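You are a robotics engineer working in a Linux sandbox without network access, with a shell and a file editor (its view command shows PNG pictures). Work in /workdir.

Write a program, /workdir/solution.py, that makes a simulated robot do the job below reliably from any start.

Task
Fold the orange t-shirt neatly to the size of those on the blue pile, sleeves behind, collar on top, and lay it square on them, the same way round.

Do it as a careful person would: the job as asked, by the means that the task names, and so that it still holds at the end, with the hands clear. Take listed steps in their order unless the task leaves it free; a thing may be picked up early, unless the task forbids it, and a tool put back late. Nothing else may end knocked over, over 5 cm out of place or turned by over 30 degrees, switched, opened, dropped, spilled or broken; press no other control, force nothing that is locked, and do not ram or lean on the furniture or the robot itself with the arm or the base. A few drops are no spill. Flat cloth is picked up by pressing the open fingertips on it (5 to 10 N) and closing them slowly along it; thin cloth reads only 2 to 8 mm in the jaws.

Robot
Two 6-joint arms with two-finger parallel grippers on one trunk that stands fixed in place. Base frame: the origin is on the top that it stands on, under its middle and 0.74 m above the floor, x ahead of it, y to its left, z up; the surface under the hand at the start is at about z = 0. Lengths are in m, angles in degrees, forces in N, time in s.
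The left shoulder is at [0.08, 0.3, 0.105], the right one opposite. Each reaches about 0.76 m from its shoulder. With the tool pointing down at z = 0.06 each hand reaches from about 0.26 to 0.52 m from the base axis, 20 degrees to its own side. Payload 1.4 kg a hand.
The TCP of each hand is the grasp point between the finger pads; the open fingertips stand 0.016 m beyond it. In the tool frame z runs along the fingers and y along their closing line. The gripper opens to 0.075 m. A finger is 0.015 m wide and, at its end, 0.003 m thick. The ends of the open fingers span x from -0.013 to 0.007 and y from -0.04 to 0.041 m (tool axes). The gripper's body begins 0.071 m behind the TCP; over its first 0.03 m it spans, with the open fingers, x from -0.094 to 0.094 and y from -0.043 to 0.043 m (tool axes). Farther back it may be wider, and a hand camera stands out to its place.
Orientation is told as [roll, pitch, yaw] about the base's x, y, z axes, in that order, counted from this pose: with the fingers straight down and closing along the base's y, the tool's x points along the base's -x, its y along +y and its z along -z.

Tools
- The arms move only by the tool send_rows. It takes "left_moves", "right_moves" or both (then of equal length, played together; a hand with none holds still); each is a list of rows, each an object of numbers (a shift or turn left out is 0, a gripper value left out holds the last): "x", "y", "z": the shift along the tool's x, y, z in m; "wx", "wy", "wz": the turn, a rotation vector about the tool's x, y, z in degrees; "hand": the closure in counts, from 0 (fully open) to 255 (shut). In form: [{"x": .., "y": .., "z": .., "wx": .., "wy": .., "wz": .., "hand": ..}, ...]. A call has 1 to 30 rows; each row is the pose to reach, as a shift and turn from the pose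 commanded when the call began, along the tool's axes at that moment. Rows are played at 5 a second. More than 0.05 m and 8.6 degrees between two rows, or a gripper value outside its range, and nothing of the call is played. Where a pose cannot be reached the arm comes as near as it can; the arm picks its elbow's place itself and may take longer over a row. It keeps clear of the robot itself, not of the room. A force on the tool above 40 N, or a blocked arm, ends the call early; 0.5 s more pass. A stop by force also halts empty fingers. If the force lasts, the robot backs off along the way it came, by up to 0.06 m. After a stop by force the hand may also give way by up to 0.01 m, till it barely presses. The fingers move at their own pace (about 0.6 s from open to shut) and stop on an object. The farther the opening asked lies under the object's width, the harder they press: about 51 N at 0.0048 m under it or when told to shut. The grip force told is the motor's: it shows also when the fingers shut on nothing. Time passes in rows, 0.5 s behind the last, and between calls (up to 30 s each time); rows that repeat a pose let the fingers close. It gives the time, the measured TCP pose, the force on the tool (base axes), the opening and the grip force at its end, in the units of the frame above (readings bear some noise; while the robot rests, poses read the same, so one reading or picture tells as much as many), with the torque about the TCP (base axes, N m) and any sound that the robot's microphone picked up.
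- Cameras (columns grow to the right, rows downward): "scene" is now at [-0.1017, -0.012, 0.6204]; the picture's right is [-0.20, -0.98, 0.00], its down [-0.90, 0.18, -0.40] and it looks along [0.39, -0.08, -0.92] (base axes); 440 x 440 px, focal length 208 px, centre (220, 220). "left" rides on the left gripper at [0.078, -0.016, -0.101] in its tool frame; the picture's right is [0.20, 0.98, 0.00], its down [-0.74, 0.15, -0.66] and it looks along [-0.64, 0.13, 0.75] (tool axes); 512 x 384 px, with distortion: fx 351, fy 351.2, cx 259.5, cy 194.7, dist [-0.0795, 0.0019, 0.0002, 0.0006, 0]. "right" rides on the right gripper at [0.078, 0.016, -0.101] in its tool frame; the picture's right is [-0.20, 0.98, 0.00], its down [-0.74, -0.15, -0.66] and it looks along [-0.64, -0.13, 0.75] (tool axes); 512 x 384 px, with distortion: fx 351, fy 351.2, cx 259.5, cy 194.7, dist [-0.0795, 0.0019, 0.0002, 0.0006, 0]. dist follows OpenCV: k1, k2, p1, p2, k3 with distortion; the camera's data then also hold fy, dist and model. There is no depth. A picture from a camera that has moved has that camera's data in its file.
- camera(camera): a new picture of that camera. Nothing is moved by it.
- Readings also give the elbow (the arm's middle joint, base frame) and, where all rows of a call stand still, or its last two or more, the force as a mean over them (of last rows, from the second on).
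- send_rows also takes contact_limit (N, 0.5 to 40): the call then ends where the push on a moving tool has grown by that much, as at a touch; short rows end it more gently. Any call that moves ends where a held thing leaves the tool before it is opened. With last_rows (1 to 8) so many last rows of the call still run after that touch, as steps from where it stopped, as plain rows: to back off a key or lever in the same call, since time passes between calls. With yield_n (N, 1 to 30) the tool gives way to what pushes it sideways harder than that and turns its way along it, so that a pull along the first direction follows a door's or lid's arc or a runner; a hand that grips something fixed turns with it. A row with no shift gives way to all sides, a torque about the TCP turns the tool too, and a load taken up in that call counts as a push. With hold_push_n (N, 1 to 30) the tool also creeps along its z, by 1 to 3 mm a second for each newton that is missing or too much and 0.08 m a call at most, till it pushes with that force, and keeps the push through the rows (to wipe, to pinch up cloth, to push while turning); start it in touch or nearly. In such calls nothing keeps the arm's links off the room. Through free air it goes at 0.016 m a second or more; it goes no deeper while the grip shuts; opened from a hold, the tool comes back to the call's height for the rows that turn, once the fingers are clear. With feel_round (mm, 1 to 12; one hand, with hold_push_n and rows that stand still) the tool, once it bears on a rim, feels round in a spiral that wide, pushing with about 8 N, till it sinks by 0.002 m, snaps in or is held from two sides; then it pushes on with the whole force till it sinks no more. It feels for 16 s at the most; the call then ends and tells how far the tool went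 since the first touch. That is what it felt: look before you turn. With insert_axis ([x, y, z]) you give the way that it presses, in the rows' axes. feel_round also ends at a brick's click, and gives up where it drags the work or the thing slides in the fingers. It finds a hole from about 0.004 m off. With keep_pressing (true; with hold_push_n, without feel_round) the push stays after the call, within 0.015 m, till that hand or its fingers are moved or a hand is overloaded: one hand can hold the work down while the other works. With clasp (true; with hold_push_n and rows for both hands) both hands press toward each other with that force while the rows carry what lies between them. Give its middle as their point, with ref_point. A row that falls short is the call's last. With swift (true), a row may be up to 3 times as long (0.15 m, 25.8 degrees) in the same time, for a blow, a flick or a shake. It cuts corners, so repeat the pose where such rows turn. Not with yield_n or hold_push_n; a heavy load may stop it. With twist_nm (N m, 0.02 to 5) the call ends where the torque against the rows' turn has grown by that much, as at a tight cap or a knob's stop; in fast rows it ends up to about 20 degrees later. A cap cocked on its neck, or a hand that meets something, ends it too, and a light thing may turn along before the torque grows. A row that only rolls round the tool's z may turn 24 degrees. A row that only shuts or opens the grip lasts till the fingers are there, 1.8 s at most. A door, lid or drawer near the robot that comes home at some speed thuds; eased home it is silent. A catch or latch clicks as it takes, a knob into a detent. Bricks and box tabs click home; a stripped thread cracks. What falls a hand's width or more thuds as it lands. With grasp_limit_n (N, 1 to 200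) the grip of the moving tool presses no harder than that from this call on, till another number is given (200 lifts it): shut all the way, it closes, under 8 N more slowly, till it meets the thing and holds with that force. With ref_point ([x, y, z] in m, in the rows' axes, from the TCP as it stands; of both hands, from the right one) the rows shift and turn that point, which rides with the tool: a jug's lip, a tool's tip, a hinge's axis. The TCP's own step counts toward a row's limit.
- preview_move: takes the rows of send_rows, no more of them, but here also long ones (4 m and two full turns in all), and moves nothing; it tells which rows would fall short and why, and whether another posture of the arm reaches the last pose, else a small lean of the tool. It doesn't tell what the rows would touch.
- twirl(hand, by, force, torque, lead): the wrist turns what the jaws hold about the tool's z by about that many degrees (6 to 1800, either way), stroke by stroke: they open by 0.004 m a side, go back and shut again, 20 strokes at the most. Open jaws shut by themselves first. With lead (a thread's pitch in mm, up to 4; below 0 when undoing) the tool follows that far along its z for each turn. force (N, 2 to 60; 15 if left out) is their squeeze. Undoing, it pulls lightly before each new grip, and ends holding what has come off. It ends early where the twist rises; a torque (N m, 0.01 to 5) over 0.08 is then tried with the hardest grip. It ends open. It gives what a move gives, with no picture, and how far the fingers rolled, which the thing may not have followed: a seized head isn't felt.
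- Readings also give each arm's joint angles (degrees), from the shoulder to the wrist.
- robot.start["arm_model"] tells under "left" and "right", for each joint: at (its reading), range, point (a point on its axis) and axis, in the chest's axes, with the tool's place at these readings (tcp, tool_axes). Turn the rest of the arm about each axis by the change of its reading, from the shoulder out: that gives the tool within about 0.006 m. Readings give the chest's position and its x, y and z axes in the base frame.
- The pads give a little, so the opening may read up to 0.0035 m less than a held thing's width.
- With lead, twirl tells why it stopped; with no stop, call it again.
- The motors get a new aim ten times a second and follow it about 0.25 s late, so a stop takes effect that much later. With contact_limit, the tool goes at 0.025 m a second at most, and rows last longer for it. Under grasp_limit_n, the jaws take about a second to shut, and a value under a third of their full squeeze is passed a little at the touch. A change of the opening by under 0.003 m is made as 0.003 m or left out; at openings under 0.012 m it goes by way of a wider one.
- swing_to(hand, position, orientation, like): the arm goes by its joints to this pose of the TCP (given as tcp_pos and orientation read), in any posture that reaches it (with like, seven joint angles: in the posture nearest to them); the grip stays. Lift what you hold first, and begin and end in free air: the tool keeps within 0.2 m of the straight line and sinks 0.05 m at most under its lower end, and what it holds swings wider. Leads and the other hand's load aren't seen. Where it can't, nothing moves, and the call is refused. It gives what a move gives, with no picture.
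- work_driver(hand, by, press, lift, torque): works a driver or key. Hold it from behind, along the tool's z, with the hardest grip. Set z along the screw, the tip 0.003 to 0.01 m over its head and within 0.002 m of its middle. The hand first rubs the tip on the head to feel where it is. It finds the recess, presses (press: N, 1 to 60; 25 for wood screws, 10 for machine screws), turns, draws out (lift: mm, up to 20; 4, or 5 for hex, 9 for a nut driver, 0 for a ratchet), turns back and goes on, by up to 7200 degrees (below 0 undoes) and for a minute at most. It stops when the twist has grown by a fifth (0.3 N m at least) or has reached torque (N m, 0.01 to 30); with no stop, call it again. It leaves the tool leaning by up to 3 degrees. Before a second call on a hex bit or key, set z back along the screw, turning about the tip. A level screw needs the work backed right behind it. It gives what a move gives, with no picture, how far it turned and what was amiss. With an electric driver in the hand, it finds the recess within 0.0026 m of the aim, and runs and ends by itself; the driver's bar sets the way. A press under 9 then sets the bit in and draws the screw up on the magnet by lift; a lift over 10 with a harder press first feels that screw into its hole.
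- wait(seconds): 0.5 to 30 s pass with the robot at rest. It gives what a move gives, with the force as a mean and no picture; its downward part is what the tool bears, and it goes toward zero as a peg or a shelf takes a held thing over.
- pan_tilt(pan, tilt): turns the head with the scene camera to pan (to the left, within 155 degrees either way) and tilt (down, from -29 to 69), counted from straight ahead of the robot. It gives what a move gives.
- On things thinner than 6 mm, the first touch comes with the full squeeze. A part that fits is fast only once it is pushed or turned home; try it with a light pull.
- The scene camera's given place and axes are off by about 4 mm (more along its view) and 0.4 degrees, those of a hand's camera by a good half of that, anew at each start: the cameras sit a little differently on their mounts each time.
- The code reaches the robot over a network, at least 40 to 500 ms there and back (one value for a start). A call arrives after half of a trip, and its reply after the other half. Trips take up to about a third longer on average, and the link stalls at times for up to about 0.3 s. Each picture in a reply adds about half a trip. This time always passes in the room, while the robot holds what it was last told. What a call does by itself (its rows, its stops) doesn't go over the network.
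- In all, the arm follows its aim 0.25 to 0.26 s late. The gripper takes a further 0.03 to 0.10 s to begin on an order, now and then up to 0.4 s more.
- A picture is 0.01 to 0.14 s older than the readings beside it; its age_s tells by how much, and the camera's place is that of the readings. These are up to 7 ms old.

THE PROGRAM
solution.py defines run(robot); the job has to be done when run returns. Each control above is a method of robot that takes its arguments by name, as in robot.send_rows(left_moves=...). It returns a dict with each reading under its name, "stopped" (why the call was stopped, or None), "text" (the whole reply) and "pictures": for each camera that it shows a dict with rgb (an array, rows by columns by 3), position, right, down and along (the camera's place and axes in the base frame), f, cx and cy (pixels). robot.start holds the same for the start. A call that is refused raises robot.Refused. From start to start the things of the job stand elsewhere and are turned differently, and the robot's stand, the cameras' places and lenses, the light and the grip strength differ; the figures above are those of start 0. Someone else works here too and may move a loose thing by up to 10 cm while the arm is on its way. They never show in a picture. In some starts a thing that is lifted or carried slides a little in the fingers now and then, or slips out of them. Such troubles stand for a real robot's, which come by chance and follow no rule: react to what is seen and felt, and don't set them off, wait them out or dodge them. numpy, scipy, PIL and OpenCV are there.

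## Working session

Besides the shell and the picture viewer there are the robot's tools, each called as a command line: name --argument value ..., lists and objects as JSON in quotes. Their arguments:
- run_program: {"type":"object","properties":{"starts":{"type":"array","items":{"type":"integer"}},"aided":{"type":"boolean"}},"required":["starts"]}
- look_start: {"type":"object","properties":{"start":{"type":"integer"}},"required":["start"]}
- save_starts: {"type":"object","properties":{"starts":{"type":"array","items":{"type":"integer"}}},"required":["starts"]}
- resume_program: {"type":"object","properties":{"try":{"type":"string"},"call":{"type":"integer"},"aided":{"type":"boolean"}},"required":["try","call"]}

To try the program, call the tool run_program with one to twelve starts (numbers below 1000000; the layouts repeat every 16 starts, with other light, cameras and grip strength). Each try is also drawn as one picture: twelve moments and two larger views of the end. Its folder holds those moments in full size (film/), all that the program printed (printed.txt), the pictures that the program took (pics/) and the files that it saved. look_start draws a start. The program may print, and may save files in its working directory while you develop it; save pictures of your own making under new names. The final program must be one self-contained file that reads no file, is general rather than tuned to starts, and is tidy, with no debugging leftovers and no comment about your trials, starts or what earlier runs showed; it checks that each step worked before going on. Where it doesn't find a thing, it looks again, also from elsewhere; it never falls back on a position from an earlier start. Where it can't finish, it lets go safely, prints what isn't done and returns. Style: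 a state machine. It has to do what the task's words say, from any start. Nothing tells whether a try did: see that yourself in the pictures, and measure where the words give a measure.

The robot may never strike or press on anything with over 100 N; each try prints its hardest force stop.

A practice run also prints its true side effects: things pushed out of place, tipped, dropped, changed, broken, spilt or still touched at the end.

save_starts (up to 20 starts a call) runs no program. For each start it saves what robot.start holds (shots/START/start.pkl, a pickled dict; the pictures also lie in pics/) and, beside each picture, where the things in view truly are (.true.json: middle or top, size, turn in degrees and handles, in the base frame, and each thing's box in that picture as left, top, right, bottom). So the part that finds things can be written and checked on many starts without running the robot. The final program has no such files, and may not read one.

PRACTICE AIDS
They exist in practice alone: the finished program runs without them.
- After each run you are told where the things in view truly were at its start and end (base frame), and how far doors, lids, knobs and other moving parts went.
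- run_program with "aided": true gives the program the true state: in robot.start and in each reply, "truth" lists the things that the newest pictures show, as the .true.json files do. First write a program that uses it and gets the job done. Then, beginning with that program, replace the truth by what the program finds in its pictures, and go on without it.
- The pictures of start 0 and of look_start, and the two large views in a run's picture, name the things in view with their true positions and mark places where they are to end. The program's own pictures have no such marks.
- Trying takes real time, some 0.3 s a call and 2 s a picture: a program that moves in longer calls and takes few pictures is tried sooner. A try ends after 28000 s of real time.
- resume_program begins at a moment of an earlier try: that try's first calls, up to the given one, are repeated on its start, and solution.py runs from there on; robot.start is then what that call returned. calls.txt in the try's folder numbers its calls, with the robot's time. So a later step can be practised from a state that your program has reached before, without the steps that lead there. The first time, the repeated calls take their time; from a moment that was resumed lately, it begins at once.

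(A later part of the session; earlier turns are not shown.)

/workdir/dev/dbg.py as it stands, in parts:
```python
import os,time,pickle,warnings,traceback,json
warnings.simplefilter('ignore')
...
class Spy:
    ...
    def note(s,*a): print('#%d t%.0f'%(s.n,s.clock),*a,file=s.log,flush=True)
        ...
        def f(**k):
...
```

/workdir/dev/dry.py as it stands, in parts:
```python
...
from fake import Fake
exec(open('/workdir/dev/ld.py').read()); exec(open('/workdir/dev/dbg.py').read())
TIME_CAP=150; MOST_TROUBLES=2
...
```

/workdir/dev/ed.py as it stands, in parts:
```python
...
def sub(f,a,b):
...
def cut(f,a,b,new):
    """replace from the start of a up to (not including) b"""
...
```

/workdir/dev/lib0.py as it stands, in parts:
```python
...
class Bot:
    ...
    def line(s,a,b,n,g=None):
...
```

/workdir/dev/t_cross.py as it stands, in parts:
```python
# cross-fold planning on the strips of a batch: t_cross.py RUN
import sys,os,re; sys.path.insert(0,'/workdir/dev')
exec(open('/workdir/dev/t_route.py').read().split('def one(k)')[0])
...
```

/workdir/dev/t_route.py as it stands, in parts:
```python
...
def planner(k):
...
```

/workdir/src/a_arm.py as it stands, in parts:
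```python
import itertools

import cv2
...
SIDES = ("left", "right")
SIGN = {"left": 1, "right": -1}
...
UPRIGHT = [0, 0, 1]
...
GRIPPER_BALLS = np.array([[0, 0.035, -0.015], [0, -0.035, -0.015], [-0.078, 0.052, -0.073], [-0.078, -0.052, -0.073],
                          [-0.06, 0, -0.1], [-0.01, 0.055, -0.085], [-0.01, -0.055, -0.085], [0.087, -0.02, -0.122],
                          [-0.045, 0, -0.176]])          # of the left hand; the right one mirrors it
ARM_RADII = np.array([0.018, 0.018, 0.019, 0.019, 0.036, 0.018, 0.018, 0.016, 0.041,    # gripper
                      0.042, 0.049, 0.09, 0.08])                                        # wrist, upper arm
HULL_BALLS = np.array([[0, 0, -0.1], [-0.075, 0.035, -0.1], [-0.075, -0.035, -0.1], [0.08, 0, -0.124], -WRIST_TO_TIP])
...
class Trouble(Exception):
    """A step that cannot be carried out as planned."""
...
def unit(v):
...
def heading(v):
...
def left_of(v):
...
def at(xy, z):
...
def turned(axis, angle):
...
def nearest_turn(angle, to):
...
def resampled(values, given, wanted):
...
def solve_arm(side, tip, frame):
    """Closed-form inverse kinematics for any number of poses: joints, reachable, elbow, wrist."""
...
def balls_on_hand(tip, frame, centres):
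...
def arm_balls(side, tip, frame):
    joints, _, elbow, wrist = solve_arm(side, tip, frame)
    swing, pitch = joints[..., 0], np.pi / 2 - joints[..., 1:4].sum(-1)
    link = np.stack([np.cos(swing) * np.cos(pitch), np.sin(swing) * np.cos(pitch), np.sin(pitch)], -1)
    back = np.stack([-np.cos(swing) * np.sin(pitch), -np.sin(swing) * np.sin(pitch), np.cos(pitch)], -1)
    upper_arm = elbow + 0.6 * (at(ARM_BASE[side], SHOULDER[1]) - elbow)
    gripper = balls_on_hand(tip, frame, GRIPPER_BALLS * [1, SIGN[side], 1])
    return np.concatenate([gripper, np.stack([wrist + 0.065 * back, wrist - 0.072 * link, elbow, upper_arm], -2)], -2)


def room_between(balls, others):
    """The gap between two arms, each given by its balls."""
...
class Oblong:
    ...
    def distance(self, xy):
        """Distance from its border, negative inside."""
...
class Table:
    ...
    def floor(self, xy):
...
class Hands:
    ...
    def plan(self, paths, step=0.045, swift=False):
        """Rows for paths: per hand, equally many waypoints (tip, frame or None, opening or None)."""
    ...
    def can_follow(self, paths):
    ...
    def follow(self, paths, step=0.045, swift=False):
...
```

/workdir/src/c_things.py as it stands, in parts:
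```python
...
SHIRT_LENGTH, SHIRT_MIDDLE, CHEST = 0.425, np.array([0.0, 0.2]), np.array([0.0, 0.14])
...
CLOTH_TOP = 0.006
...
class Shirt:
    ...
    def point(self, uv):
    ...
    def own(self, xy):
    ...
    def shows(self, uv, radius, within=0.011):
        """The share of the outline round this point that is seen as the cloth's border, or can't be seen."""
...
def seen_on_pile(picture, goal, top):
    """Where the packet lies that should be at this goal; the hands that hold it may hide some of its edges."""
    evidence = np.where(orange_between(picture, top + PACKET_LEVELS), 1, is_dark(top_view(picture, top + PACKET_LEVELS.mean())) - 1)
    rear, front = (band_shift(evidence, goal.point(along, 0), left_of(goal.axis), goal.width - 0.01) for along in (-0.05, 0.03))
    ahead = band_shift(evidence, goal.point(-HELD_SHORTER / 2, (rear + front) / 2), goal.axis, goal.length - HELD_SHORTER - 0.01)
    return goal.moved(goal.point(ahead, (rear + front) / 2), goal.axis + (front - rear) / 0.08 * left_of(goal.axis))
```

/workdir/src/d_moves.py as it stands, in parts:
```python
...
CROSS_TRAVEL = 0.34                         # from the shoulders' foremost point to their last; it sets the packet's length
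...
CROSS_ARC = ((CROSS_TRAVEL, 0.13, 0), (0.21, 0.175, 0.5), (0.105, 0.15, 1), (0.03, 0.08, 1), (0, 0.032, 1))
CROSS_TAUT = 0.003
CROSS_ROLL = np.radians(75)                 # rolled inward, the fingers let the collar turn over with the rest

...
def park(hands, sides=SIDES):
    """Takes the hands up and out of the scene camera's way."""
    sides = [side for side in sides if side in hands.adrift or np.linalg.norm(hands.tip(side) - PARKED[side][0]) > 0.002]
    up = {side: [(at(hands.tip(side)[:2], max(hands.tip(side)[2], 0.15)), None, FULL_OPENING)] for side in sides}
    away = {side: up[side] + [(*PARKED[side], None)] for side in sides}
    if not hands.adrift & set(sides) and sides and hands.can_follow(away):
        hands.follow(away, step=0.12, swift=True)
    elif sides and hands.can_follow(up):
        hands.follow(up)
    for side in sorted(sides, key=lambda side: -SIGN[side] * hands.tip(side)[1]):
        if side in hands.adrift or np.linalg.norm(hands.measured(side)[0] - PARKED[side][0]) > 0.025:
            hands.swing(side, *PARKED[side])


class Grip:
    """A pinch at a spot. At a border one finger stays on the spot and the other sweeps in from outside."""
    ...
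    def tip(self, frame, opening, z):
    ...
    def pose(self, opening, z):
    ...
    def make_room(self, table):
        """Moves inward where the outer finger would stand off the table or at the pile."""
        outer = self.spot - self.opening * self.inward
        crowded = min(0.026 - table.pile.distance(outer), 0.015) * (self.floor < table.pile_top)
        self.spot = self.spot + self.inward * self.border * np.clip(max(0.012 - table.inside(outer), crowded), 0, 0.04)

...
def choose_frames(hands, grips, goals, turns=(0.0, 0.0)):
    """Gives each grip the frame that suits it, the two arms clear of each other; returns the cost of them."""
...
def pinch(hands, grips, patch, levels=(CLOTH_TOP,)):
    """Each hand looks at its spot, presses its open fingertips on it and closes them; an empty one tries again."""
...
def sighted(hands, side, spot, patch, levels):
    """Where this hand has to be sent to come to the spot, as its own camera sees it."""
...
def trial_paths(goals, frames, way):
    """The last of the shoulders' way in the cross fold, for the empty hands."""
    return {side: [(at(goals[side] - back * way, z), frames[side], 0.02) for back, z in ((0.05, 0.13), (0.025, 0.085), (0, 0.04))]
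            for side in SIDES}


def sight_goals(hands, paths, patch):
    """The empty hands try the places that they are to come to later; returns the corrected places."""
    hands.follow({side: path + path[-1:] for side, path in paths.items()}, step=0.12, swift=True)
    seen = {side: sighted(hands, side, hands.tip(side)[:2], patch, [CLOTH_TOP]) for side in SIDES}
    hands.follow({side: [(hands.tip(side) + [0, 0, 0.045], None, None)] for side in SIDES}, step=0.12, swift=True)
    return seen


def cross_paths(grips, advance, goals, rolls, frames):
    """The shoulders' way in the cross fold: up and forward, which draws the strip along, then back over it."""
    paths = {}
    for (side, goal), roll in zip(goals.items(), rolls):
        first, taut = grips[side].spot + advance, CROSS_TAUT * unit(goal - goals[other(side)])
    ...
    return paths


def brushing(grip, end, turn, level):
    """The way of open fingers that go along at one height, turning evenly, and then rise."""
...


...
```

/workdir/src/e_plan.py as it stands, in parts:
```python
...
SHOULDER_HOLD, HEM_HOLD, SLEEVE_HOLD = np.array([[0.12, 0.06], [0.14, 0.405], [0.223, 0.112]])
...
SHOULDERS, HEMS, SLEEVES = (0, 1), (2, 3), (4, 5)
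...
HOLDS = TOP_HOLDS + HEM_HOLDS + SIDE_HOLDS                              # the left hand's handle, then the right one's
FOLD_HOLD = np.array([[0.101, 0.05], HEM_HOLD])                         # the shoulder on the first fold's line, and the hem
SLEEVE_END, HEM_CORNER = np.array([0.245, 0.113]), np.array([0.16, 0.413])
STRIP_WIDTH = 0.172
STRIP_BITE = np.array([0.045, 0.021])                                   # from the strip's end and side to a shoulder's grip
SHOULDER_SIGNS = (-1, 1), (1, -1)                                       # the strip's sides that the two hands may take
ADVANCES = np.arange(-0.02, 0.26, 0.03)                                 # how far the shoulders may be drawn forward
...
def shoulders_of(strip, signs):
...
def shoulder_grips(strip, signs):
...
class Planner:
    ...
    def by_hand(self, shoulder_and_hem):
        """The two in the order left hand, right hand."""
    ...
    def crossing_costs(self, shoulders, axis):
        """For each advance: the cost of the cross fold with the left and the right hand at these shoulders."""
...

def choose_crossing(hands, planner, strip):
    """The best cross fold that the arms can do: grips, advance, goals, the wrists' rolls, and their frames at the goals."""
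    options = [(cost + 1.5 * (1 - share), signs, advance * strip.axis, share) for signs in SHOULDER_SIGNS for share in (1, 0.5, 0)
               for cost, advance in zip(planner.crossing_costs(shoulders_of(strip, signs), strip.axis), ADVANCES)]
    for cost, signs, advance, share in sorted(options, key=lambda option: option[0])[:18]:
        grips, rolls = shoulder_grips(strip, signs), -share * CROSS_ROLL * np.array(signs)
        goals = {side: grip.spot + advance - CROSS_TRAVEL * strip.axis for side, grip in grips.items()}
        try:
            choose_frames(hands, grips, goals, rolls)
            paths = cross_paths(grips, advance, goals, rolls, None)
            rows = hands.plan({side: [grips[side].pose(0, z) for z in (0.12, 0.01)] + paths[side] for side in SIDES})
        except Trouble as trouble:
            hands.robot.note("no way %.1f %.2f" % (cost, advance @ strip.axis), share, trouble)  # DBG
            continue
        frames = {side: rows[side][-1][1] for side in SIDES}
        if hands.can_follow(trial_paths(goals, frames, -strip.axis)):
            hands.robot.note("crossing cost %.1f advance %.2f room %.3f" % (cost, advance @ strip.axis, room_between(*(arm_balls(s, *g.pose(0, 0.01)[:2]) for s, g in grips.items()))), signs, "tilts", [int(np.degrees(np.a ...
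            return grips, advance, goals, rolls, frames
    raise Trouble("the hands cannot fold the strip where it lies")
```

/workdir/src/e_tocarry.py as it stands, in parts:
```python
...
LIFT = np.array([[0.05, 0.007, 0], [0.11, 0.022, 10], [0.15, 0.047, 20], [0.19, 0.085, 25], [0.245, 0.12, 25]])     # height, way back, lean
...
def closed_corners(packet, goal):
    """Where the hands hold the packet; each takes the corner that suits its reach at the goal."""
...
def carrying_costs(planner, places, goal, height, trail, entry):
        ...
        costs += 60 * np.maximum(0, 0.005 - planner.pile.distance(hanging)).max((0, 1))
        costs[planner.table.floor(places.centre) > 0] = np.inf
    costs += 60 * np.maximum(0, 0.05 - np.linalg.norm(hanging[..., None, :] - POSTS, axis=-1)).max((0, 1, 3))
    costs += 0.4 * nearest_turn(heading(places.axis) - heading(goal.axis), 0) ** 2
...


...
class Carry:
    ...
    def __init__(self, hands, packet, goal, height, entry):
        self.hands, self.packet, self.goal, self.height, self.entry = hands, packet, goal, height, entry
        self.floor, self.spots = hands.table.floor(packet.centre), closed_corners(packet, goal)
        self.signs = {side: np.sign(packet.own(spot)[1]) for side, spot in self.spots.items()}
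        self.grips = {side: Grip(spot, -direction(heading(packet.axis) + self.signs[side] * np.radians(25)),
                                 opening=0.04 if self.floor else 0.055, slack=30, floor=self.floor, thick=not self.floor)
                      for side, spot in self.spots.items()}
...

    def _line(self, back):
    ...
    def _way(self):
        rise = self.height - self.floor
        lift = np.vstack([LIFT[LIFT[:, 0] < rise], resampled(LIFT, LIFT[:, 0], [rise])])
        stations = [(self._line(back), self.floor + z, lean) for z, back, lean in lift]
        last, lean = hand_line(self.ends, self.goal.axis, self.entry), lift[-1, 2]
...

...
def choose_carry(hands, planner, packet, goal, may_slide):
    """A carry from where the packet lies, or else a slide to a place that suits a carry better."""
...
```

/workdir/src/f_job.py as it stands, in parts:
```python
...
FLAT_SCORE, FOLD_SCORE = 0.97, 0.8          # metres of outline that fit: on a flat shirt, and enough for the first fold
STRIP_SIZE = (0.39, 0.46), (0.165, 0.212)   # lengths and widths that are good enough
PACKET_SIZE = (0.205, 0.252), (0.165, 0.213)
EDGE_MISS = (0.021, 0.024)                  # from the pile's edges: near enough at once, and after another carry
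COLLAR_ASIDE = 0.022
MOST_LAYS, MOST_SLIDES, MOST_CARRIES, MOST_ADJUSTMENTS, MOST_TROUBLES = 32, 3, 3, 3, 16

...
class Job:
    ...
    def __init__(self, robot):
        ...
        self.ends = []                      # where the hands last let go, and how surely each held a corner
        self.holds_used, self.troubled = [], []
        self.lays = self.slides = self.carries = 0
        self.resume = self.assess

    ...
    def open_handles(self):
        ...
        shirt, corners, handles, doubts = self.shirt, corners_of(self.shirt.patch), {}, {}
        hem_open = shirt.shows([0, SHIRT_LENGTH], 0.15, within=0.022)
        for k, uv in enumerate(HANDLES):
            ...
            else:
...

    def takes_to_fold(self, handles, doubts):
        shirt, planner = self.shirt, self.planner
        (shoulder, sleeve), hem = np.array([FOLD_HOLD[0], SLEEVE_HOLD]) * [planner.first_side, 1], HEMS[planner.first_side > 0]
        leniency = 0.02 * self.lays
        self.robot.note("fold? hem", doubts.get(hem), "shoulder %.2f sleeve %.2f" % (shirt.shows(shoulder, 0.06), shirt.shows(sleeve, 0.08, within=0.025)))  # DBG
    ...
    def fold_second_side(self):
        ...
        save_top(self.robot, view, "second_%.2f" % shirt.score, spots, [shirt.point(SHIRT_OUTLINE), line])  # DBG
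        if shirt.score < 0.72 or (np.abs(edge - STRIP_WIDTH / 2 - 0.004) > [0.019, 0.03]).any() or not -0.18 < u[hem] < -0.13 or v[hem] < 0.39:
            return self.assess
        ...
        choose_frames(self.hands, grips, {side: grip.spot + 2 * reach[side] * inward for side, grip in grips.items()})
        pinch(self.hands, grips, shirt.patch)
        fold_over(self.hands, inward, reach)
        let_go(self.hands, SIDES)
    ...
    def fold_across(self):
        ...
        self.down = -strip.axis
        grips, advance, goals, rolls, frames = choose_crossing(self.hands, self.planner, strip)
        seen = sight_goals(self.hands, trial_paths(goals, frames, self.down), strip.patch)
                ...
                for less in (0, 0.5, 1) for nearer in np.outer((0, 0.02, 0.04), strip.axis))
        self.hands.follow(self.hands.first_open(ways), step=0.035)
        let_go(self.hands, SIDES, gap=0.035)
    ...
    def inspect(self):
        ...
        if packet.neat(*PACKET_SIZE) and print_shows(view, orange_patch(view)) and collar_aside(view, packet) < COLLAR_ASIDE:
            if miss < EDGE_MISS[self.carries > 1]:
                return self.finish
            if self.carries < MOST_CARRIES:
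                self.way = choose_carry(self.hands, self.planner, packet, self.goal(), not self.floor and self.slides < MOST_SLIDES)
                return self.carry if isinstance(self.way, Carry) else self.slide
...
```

```bash
cd /workdir; rm -rf src_098; cp -r src src_098; cat > /tmp/ed2.py <<'EOF'
exec(open('/workdir/dev/ed.py').read())
# forearm balls
sub('a_arm','''0.042, 0.049, 0.09, 0.08])                                        # wrist, upper arm''','''0.042, 0.049, 0.09, 0.08, 0.04, 0.04])                            # wrist, upper arm, forearm''')
sub('a_arm','''    gripper = balls_on_hand(tip, frame, GRIPPER_BALLS * [1, SIGN[side], 1])
    return np.concatenate([gripper, np.stack([wrist + 0.065 * back, wrist - 0.072 * link, elbow, upper_arm], -2)], -2)''',
'''    forearm = [elbow + share * (wrist - 0.072 * link - elbow) for share in (0.48, 0.72)]
    gripper = balls_on_hand(tip, frame, GRIPPER_BALLS * [1, SIGN[side], 1])
    return np.concatenate([gripper, np.stack([wrist + 0.065 * back, wrist - 0.072 * link, elbow, upper_arm, *forearm], -2)], -2)''')
# park goes on by the joints where a row falls short
sub('d_moves','''    if not hands.adrift & set(sides) and sides and hands.can_follow(away):
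        hands.follow(away, step=0.12, swift=True)
    elif sides and hands.can_follow(up):
        hands.follow(up)
''','''    with contextlib.suppress(Stopped):
        if not hands.adrift & set(sides) and sides and hands.can_follow(away):
            hands.follow(away, step=0.12, swift=True)
        elif sides and hands.can_follow(up):
            hands.follow(up)
''')
sub('a_arm','import itertools\n','import contextlib\nimport itertools\n')
# grips on the pile
sub('d_moves','''        """Moves inward where the outer finger would stand off the table or at the pile."""
        outer = self.spot - self.opening * self.inward
        crowded = min(0.026 - table.pile.distance(outer), 0.015) * (self.floor < table.pile_top)
        self.spot =''','''        """Moves inward where the outer finger would stand off the table or at the pile; on the pile, well inside its top."""
        pile = table.pile
        if self.floor >= table.pile_top:
            self.opening, self.border, within = 0.04, False, np.array([pile.length, pile.width]) / 2 - [0.055, 0.045]
            self.spot = pile.point(*np.clip(pile.own(self.spot), -within, within))
        outer = self.spot - self.opening * self.inward
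        crowded = min(0.026 - pile.distance(outer), 0.015)
        self.spot =''')
# cross fold ways
cut('d_moves','def cross_paths(','def brushing(','''def cross_paths(grips, ends, rolls, frames):
    """The shoulders' way in the cross fold: up and forward, which draws the strip along, then back over it."""
    paths = {}
    for side, (first, goal), (_, other_goal), roll in zip(SIDES, ends, ends[::-1], rolls):
        taut = CROSS_TAUT * unit(goal - other_goal)
        paths[side] = [(at(grips[side].spot, 0.05), None, None)] + [
            (at(goal + taut + back / CROSS_TRAVEL * (first - goal), z),
             frames[side] if frames and share == 1 else grips[side].frame @ turned(UPRIGHT, -share * roll), None)
            for back, z, share in CROSS_ARC]
    return paths


''')
sub('d_moves','''    return {side: [(at(goals[side] - back * way, z), frames[side], 0.02) for back, z in ((0.05, 0.13), (0.025, 0.085), (0, 0.04))]
            for side in SIDES}''','''    return {side: [(at(goal - back * way, z), frames[side], 0.02) for back, z in ((0.05, 0.13), (0.025, 0.085), (0, 0.04))]
            for side, goal in zip(SIDES, goals)}''')
sub('d_moves','''    seen = {side: sighted(hands, side, hands.tip(side)[:2], patch, [CLOTH_TOP]) for side in SIDES}''','''    seen = np.array([sighted(hands, side, hands.tip(side)[:2], patch, [CLOTH_TOP]) for side in SIDES])''')
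sub('d_moves','CROSS_TAUT = 0.003\n','CROSS_TAUT = 0.003                          # each hand keeps this far outward, so that the neck doesn\'t sag\n')
cut('e_plan','def choose_crossing(',None,'''def choose_crossing(hands, planner, strip):
    """The best cross fold that the arms can do: grips, each hand's foremost and last point, its roll, its last frame."""
    options = [(cost + 1.5 * (1 - share), signs, advance, share) for signs in SHOULDER_SIGNS for share in (1, 0.5, 0)
               for cost, advance in zip(planner.crossing_costs(shoulders_of(strip, signs), strip.axis), ADVANCES)]
    for _, signs, advance, share in sorted(options, key=lambda option: option[0])[:18]:
        grips, rolls = shoulder_grips(strip, signs), -share * CROSS_ROLL * np.array(signs)
        ends = shoulders_of(strip, signs)[:, None] + np.outer([advance, advance - CROSS_TRAVEL], strip.axis)
        try:
            choose_frames(hands, grips, dict(zip(SIDES, ends[:, 1])), rolls)
            paths = cross_paths(grips, ends, rolls, None)
            rows = hands.plan({side: [grips[side].pose(0, z) for z in (0.12, 0.01)] + paths[side] for side in SIDES})
        except Trouble:
            hands.robot.note("no way %.1f %.2f" % (_, advance), share, sys.exception())  # DBG
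            continue
        frames = {side: rows[side][-1][1] for side in SIDES}
        if hands.can_follow(trial_paths(ends[:, 1], frames, -strip.axis)):
            hands.robot.note("crossing cost %.1f advance %.2f room %.3f" % (_, advance, room_between(*(arm_balls(s, *g.pose(0, 0.01)[:2]) for s, g in grips.items()))), signs, "tilts", [int(np.degrees(np.arccos(-f[2, 2]))) for f in [g.frame for g in grips.values()] + list(frames.values())], "rolls", [int(np.degrees(nearest_turn(heading(frames[s][:, 1]) - heading(grips[s].frame[:, 1]), 0))) for s in SIDES], "q6", [int(np.degrees(solve_arm(s, *r[k][:2])[0][5])) for k in (-len(rows["left"]) // 2 - 2, -1) for s, r in rows.items()])  # DBG
            return grips, ends, rolls, frames
    raise Trouble("the hands cannot fold the strip where it lies")
''')
cut('f_job','        grips, advance, goals, rolls, frames = choose_crossing','        self.hands.follow(self.hands.first_open','''        grips, ends, rolls, frames = choose_crossing(self.hands, self.planner, strip)
        spots = np.array([grips[side].spot for side in SIDES])
        goals = sight_goals(self.hands, trial_paths(ends[:, 1], frames, self.down), strip.patch)
        pinch(self.hands, grips, strip.patch)
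        errors = np.stack([[grips[side].spot for side in SIDES] - spots, goals - ends[:, 1]], 1)
        ways = (cross_paths(grips, ends + shifts + nearer * strip.axis, rolls, frames)
                for shifts in (errors, errors * [[0], [1]], errors - errors.mean(0), 0) for nearer in (0, 0.02, 0.04))
''')
sub('dev/dbg.py','import os,','import sys,os,')
# first fold
sub('e_plan','[[0.101, 0.05], HEM_HOLD]','[[0.094, 0.05], HEM_HOLD]')
sub('e_plan','STRIP_WIDTH = 0.172','STRIP_WIDTH = 0.168')
sub('f_job','STRIP_SIZE = (0.39, 0.46), (0.165, 0.212) ','STRIP_SIZE = (0.39, 0.46), (0.158, 0.205) ')
sub('f_job','''        (shoulder, sleeve), hem = np.array([FOLD_HOLD[0], SLEEVE_HOLD]) * [planner.first_side, 1], HEMS[planner.first_side > 0]
''','''        shoulder, sleeve = np.array([FOLD_HOLD[0] - [self.fold_error, 0], SLEEVE_HOLD]) * [planner.first_side, 1]
        hem = HEMS[planner.first_side > 0]
''')
sub('f_job','''        self.holds_used, self.troubled = [], []
''','''        self.fold_error = 0.0               # how much too far out the first fold has come to lie at the shoulder
        self.holds_used, self.troubled = [], []
''')
cut('f_job','        if shirt.score < 0.72 or (np.abs(edge','        pinch(self.hands, grips, shirt.patch)\n        fold_over','''        errors = edge - STRIP_WIDTH / 2 - 0.005
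        if (shirt.score < 0.72 or not -0.18 < u[hem] < -0.13 or v[hem] < 0.39
                or shirt.shows(-SLEEVE_HOLD * mirror * [1, -1], 0.07, within=0.015) < 0.75):
            return self.assess
        if (np.abs(errors) > [0.02, 0.03]).any():
            self.fold_error = np.clip(self.fold_error + 0.5 * errors[0], -0.012, 0.012)
            return self.assess
        self.down, inward, across = shirt.down, planner.first_side * shirt.across, left_of(unit(line[1] - line[0]))
        grips = {side: Grip(spot, inward, opening=0.04, slack=45) for side, spot in zip(SIDES, planner.by_hand(spots))}
        choose_frames(self.hands, grips, {side: grip.spot + STRIP_WIDTH * inward for side, grip in grips.items()})
        reach = {side: abs((grip.spot - line[0]) @ across) for side, grip in grips.items()}
''')
sub('f_job','shirt.shows(-SLEEVE_HOLD * mirror * [1, -1], 0.07','shirt.shows(SLEEVE_HOLD * [-planner.first_side, 1], 0.07')
sub('f_job','hem_open = shirt.shows([0, SHIRT_LENGTH], 0.15, within=0.022)','hem_open = shirt.shows([0, SHIRT_LENGTH], 0.15, within=0.022 if shirt.score < FOLD_SCORE else 0.036)')
# no second carry from the pile
sub('f_job','''EDGE_MISS = (0.021, 0.024)                  # from the pile's edges: near enough at once, and after another carry
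COLLAR_ASIDE = 0.022
''','''EDGE_MISS, COLLAR_ASIDE = 0.023, 0.022      # at most this far from the pile's edges, and from the packet's middle
''')
sub('f_job','''            if miss < EDGE_MISS[self.carries > 1]:
                return self.finish
            if self.carries < MOST_CARRIES:
                self.way = choose_carry(self.hands, self.planner, packet, self.goal(), not self.floor and self.slides < MOST_SLIDES)''','''            if miss < EDGE_MISS:
                return self.finish
            if not self.floor and self.carries < MOST_CARRIES:
                self.way = choose_carry(self.hands, self.planner, packet, self.goal(), self.slides < MOST_SLIDES)''')
sub('e_tocarry','''        costs[planner.table.floor(places.centre) > 0] = np.inf
''','')
sub('e_tocarry','''        self.floor, self.spots = hands.table.floor(packet.centre), closed_corners(packet, goal)
''','''        self.spots = closed_corners(packet, goal)
''')
sub('e_tocarry','''np.radians(25)),
                                 opening=0.04 if self.floor else 0.055, slack=30, floor=self.floor, thick=not self.floor)''','''np.radians(25)),
                                 opening=0.055, slack=30, thick=True)''')
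sub('e_tocarry','''        rise = self.height - self.floor
        lift = np.vstack([LIFT[LIFT[:, 0] < rise], resampled(LIFT, LIFT[:, 0], [rise])])
        stations = [(self._line(back), self.floor + z, lean) for z, back, lean in lift]''','''        lift = np.vstack([LIFT[LIFT[:, 0] < self.height], resampled(LIFT, LIFT[:, 0], [self.height])])
        stations = [(self._line(back), z, lean) for z, back, lean in lift]''')
sub('c_things','goal.width - 0.01) for along','goal.width) for along')
EOF
python3 /tmp/ed2.py; cat dev/e8.py dev/e10.py; for r in 0.05 0.15 0.3; do echo R $r; sed -i "s/arc, 1, seams, 0.04, 0.2, [0-9.]*)/arc, 1, seams, 0.04, 0.2, $r)/" src/c_things.py; python3 dev/t_collar.py | grep -v start33 | awk '{printf "%s:%s %s | ", substr($1,10),$2,$NF}'; echo; done
```

```text
TIME_CAP=1e9
def peek(hands,side,target,dist=0.3,elev=45,shoot=True):
    az=azimuth(side,target); look=at(np.cos(np.radians(elev))*direction(az),-np.sin(np.radians(elev)))
    tip,frame=wrist_pose(side,np.array(target)-(dist-0.14)*look+[0,0,0.04],np.radians(-elev-35))
    hands.follow({side:[(tip,frame,FULL_OPENING)]},0.12,swift=True)
    if shoot: hands.picture(side)
def run(robot):
    robot=Spy(robot); job=Job(robot); job.down=direction(np.radians(DOWN))
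    try:
        state=getattr(job,FIRST)
        while state not in (job.assess,job.finish):
            robot.note('STATE',state.__name__); last=state; state=state()
            if last==job.inspect: true_pose(robot)
            if last==job.inspect and job.tows: break
        if PEEK: peek(job.hands,'left',at(job.packet.centre,0.05),0.3,30)
    except Exception as e:
        robot.note('EXC',traceback.format_exc()); print('EXC',e)
def peek(hands,side,target,dist=0.3,elev=45,shoot=True):
    g=np.stack(np.meshgrid(np.arange(0.2,0.55,0.04),SIGN[side]*np.arange(0,0.45,0.04),np.arange(0.08,0.36,0.04),np.radians(np.arange(-100,10,12)),np.radians([-50,-25,0,25,50]),np.radians([-60,-30,0,30,60])),-1).reshape(-1,6)
    tips=g[:,:3]; F=wrist_frame(side,tips,g[:,3:]); cam=tips+F@np.array([0.078,-0.016*SIGN[side],-0.117]); d=np.asarray(target)-cam; r=np.linalg.norm(d,axis=1)
    ax=F@unit([-0.45,0.1*SIGN[side],0.88]); cost=6*np.arccos((unit(d)*ax).sum(1))**2+30*(r-dist)**2+3*(np.arcsin(-d[:,2]/r)-np.radians(elev))**2+0.1*g[:,5]**2+100*(np.linalg.norm(tips-target,axis=1)<0.2)
    for k in cost.argsort()[:300]:
        path={side:[(tips[k],F[k],FULL_OPENING)]}
        if hands.table.usable(side,tips[k],F[k]) and hands.can_follow(path):
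            hands.follow(path,0.12,swift=True); break
    if shoot: hands.picture(side)
def run(robot):
    robot=Spy(robot); job=Job(robot); job.down=direction(np.radians(DOWN))
    try:
        state=getattr(job,FIRST)
        while state not in (job.assess,job.finish):
            robot.note('STATE',state.__name__); last=state; state=state()
            if last==job.inspect: true_pose(robot)
            if last==job.inspect and job.carries>=NC: break
        robot.note('NEXT',state.__name__)
        if PEEK: peek(job.hands,'left',at(job.packet.centre,0.05),0.36,40)
    except Exception as e:
        robot.note('EXC',traceback.format_exc()); print('EXC',e)
R 0.05
49:152 0.023 | 51:162 0.023 | 64:101 0.025 | 67:180 0.003 | 67:185 0.006 | 67:198 0.002 | 67:209 0.002 | 70:134 0.011 | 70:139 0.010 | 70:152 0.006 | 73:119 0.023 | 73:238 0.002 | 73:243 0.004 | 73:256 0.002 | 74:131 0.002 | 77:085 0.002 | 79:168 0.015 | 79:173 0.018 | 79:186 0.007 | 84:218 0.019 | 84:230 0.020 | 85:229 0.002 | 85:234 0.013 | 85:247 0.002 | 88:193 0.034 | 89:126 0.011 | 89:131 0.010 | 89:144 0.010 | 90:138 0.001 | 90:143 0.003 | 90:156 0.020 | 94:091 0.008 | 94:096 0.002 | 94:109 0.022 | 94:231 0.012 | 94:236 0.006 | 
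R 0.15
49:152 0.023 | 51:162 0.023 | 64:101 0.025 | 67:180 0.003 | 67:185 0.006 | 67:198 0.002 | 67:209 0.002 | 70:134 0.008 | 70:139 0.010 | 70:152 0.005 | 73:119 0.024 | 73:238 0.002 | 73:243 0.003 | 73:256 0.002 | 74:131 0.001 | 77:085 0.002 | 79:168 0.015 | 79:173 0.018 | 79:186 0.007 | 84:218 0.019 | 84:230 0.020 | 85:229 0.002 | 85:234 0.013 | 85:247 0.001 | 88:193 0.024 | 89:126 0.011 | 89:131 0.010 | 89:144 0.008 | 90:138 0.001 | 90:143 0.003 | 90:156 0.020 | 94:091 0.010 | 94:096 0.000 | 94:109 0.023 | 94:231 0.012 | 94:236 0.006 | 
R 0.3
49:152 0.023 | 51:162 0.023 | 64:101 0.027 | 67:180 0.003 | 67:185 0.006 | 67:198 0.002 | 67:209 0.002 | 70:134 0.008 | 70:139 0.010 | 70:152 0.005 | 73:119 0.024 | 73:238 0.002 | 73:243 0.003 | 73:256 0.002 | 74:131 0.001 | 77:085 0.002 | 79:168 0.013 | 79:173 0.017 | 79:186 0.007 | 84:218 0.019 | 84:230 0.020 | 85:229 0.003 | 85:234 0.013 | 85:247 0.002 | 88:193 0.020 | 89:126 0.011 | 89:131 0.011 | 89:144 0.009 | 90:138 0.001 | 90:143 0.003 | 90:156 0.019 | 94:091 0.009 | 94:096 0.001 | 94:109 0.023 | 94:231 0.013 | 94:236 0.006 | 
```

```bash
cd /workdir; wc -l src/*.py; ls dev; ls runs | tail -20; cat dev/mk.sh; cat dev/cap.py; cat dev/dry.py
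```

```text
  380 src/a_arm.py
  125 src/b_see.py
  224 src/c_things.py
  289 src/d_moves.py
  220 src/e_plan.py
  153 src/e_tocarry.py
  383 src/f_job.py
 1774 total
__pycache__
a_arm_old.txt
big.py
body.py
body2.py
calib.py
cams.py
cap.py
cl.sh
common.py
common_old.txt
crop.py
cx.py
dbg.py
dig.sh
dry.py
dry1.py
e1.py
e10.py
e2.py
e3.py
e4.py
e5.py
e6.py
e7.py
e8.py
e9.py
ed.py
end0.py
exp1.py
exp10.py
exp11.py
exp12.py
exp13.py
exp14.py
exp15.py
exp16.py
exp17.py
exp18.py
exp19.py
exp2.py
exp20.py
exp21.py
exp22.py
exp23.py
exp24.py
exp25.py
exp26.py
exp27.py
exp28.py
exp29.py
exp3.py
exp30.py
exp31.py
exp32.py
exp4.py
exp5.py
exp6.py
exp7.py
exp8.py
exp9.py
fake.py
feas.py
feas2.py
fitcol.py
fitcol2.py
fitcol3.py
fk.py
hz.py
kin.py
last.sh
lasts.py
layouts.py
ld.py
lib0.py
mk.sh
mont.py
pick.py
pinches.py
probe.py
pz.py
reachmap.py
sg.py
sheet.py
show.py
spans.py
t_assess.py
t_bar.py
t_box.py
t_cal.py
t_carry.py
t_collar.py
t_corn.py
t_cross.py
t_face.py
t_fit.py
t_gate.py
t_kin.py
t_lay.py
t_pair.py
t_pile.py
t_plan.py
t_ref.py
t_route.py
t_seen.py
t_sleeve.py
t_tow.py
t_track.py
t_two.py
top.py
tow.py
tr.py
trans.py
tw.py
v_pile.py
zoom.py
zz.py
096_start70
096_start72
096_start73
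096_start74
096_start75
096_start77
096_start79
097_start33
098_start80
098_start81
098_start84
098_start85
098_start87
098_start88
098_start89
098_start90
098_start91
098_start92
098_start93
098_start94
#!/bin/bash
cd /workdir; cat src/*.py dev/dbg.py "$@" > solution.py; python3 -c "import ast;ast.parse(open('solution.py').read())"; date
TIME_CAP=450
# dry run with an ideal shirt: checks that every planned move is within reach.  args layout:hold
import sys,os
sys.path.insert(0,'/workdir/dev')
from fake import Fake
exec(open('/workdir/dev/ld.py').read()); exec(open('/workdir/dev/dbg.py').read())
TIME_CAP=150; MOST_TROUBLES=2
import traceback as tb
_T=Trouble.__init__
def _ti(s,*a): _T(s,*a); s.args=(a[0]+" @"+">".join(f.name+str(f.lineno) for f in tb.extract_stack()[-12:-1] if "src" in f.filename),)
Trouble.__init__=_ti
sighted=lambda h,s,spot,*a:spot
real_lay=Held.lay_down; real_fold=fold_over; real_top=top_view; real_track=track_pile; real_go=let_go; real_stroke=stroke; real_init=Job.__init__
W={}
def draw(P,up):
    v=np.full(MAP_SHAPE+(3,),170,np.uint8); v[filled(W['job'].table.pile.corners())]=(40,80,160); v[filled(P)]=(200,90,40)
    if up is not None: v[filled(up)]=(230,230,230)
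    return v
def init(self,r): real_init(self,r); W['job']=self
Job.__init__=init
top_view=lambda p,h: W['view'] if 'view' in W else real_top(p,h)
track_pile=lambda p,pile,top: pile
PRINT=np.array([[-.02,.12],[.02,.12],[.02,.15],[-.02,.15]])
def lay(self,l,d):
    real_lay(self,l,d); J=W['job']; st=sys._getframe(1).f_code.co_name
    O=SHIRT_OUTLINE
    if st in('spread','put_down'): hold=HANDLES[list(HOLDS[W['h']])]
    elif st=='turn_over': hold=HANDLES[list(J.take.hold)]
    else: hold=J.planner.fold_hold; O=O.copy(); O[:,0]=J.planner.first_side*np.minimum(O[:,0]*J.planner.first_side,0.09)
    P,up=as_held(hold,O); W['view']=draw(l.place(P),l.place(as_held(hold,PRINT)[0]) if up else None); W['l']=l
def taut(self,station,step):
    if len(self.sides)==2:
        self.span=W.get('span',0.42) if step>0.03 else self.span+0.01; self.go([station])
Held.pull_taut=taut; Held.lay_down=lay
def fold(h,i,r):
    real_fold(h,i,r); J=W['job']
    if len(r)==2: O=SHIRT_OUTLINE.copy(); O[:,0]=O[:,0].clip(-.09,.09); W['view']=draw(W['l'].place(as_held(J.planner.fold_hold,O)[0]),None)
fold_over=fold
def show(p): W['p']=p; W['view']=draw(p.corners(),Oblong(p.point(0.03,0),p.axis,0.04,0.04).corners())
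def go(h,sides,gap=0.028):
    if sys._getframe(1).f_code.co_name=='carry': W.setdefault('p0',W['p']); W['trail']=W['job'].way._paths(W['job'].way._way()); show(W['job'].goal())
    elif gap>0.03 and len(sides)==2: a=-W['job'].down; show(Oblong((h.tip('left')+h.tip('right'))[:2]/2+0.0675*a,a,0.225,0.19))
    real_go(h,sides,gap)
let_go=go
def stroke(h,side,grip,end,turn,above):
    real_stroke(h,side,grip,end,turn,above); W.setdefault('p0',W['p'])
    if above<0: show(W['p'].moved(end,direction(heading(W['p'].axis)+turn/1.1))); W['p1']=W['p']
seen_on_pile=lambda p,g,t:g.moved(g.point(-0.012,0.008),g.axis+0.04*left_of(g.axis))
real_cc=choose_crossing
def choose_crossing(h,p,s): W['strip']=s; return real_cc(h,p,s)
def one(a):
    st,h=(a.split(':')+['0'])[:2]; W.clear(); W["span"]=[0.25,0.34,0.45,0.5][(int(st)+int(h))%4]; W['h']=int(h)
    d=f'/tmp/fk_start{st}_{h}'; os.makedirs(d,exist_ok=True); os.chdir(d); os.system('rm -f *.jpg *.pkl')
    f=Fake(int(st)); t0=time.process_time(); out=sys.stdout; sys.stdout=open(os.devnull,'w'); run(f); sys.stdout=out
    L=open('log.txt').read().split('\n')
    print(a,'clock',round(f.r['clock']),'cpu %.0f'%(time.process_time()-t0),' '.join(g.split('_')[1] for g in sorted(glob.glob('t*.jpg')) if 'watch' not in g).replace('.jpg',''),'|',L[-2].split()[-1],'|',' '.join(' '.join(l.split()[2:]) for l in L if ' crossing' in l or ' CARRY' in l),*{'\n     '+' '.join(l.split()[2:]) for l in L if 'TROUBLE' in l or 'Error' in l},flush=True)
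    im=np.full(MAP_SHAPE+(3,),60,np.uint8); T=W['job'].table
    poly(im,[[0,T.edge['left']],[T.far,T.edge['left']],[T.far,-T.edge['right']],[0,-T.edge['right']]],(120,120,120))
    for o in ROBOT_FEET: poly(im,o.corners(),(200,200,200))
    poly(im,T.pile.corners(),(255,100,0))
    if 'strip' in W: poly(im,W['strip'].corners(),(0,255,255))
    if 'p0' in W:
        poly(im,W['p0'].corners(),(0,140,255))
        if 'p1' in W: poly(im,W['p1'].corners(),(0,255,0))
        if 'trail' in W:
            for a_,b_ in zip(*W['trail'].values()): poly(im,[a_[0],b_[0]],(150,150,250),False)
    im=cv2.resize(im[60:410,60:540],None,fx=0.9,fy=0.9,interpolation=cv2.INTER_AREA); label(im,a); return im
if __name__=='__main__':
    import multiprocessing as mp
    with mp.Pool(min(os.cpu_count(),8)) as p: grid(p.map(one,sys.argv[1:],1),4)
```

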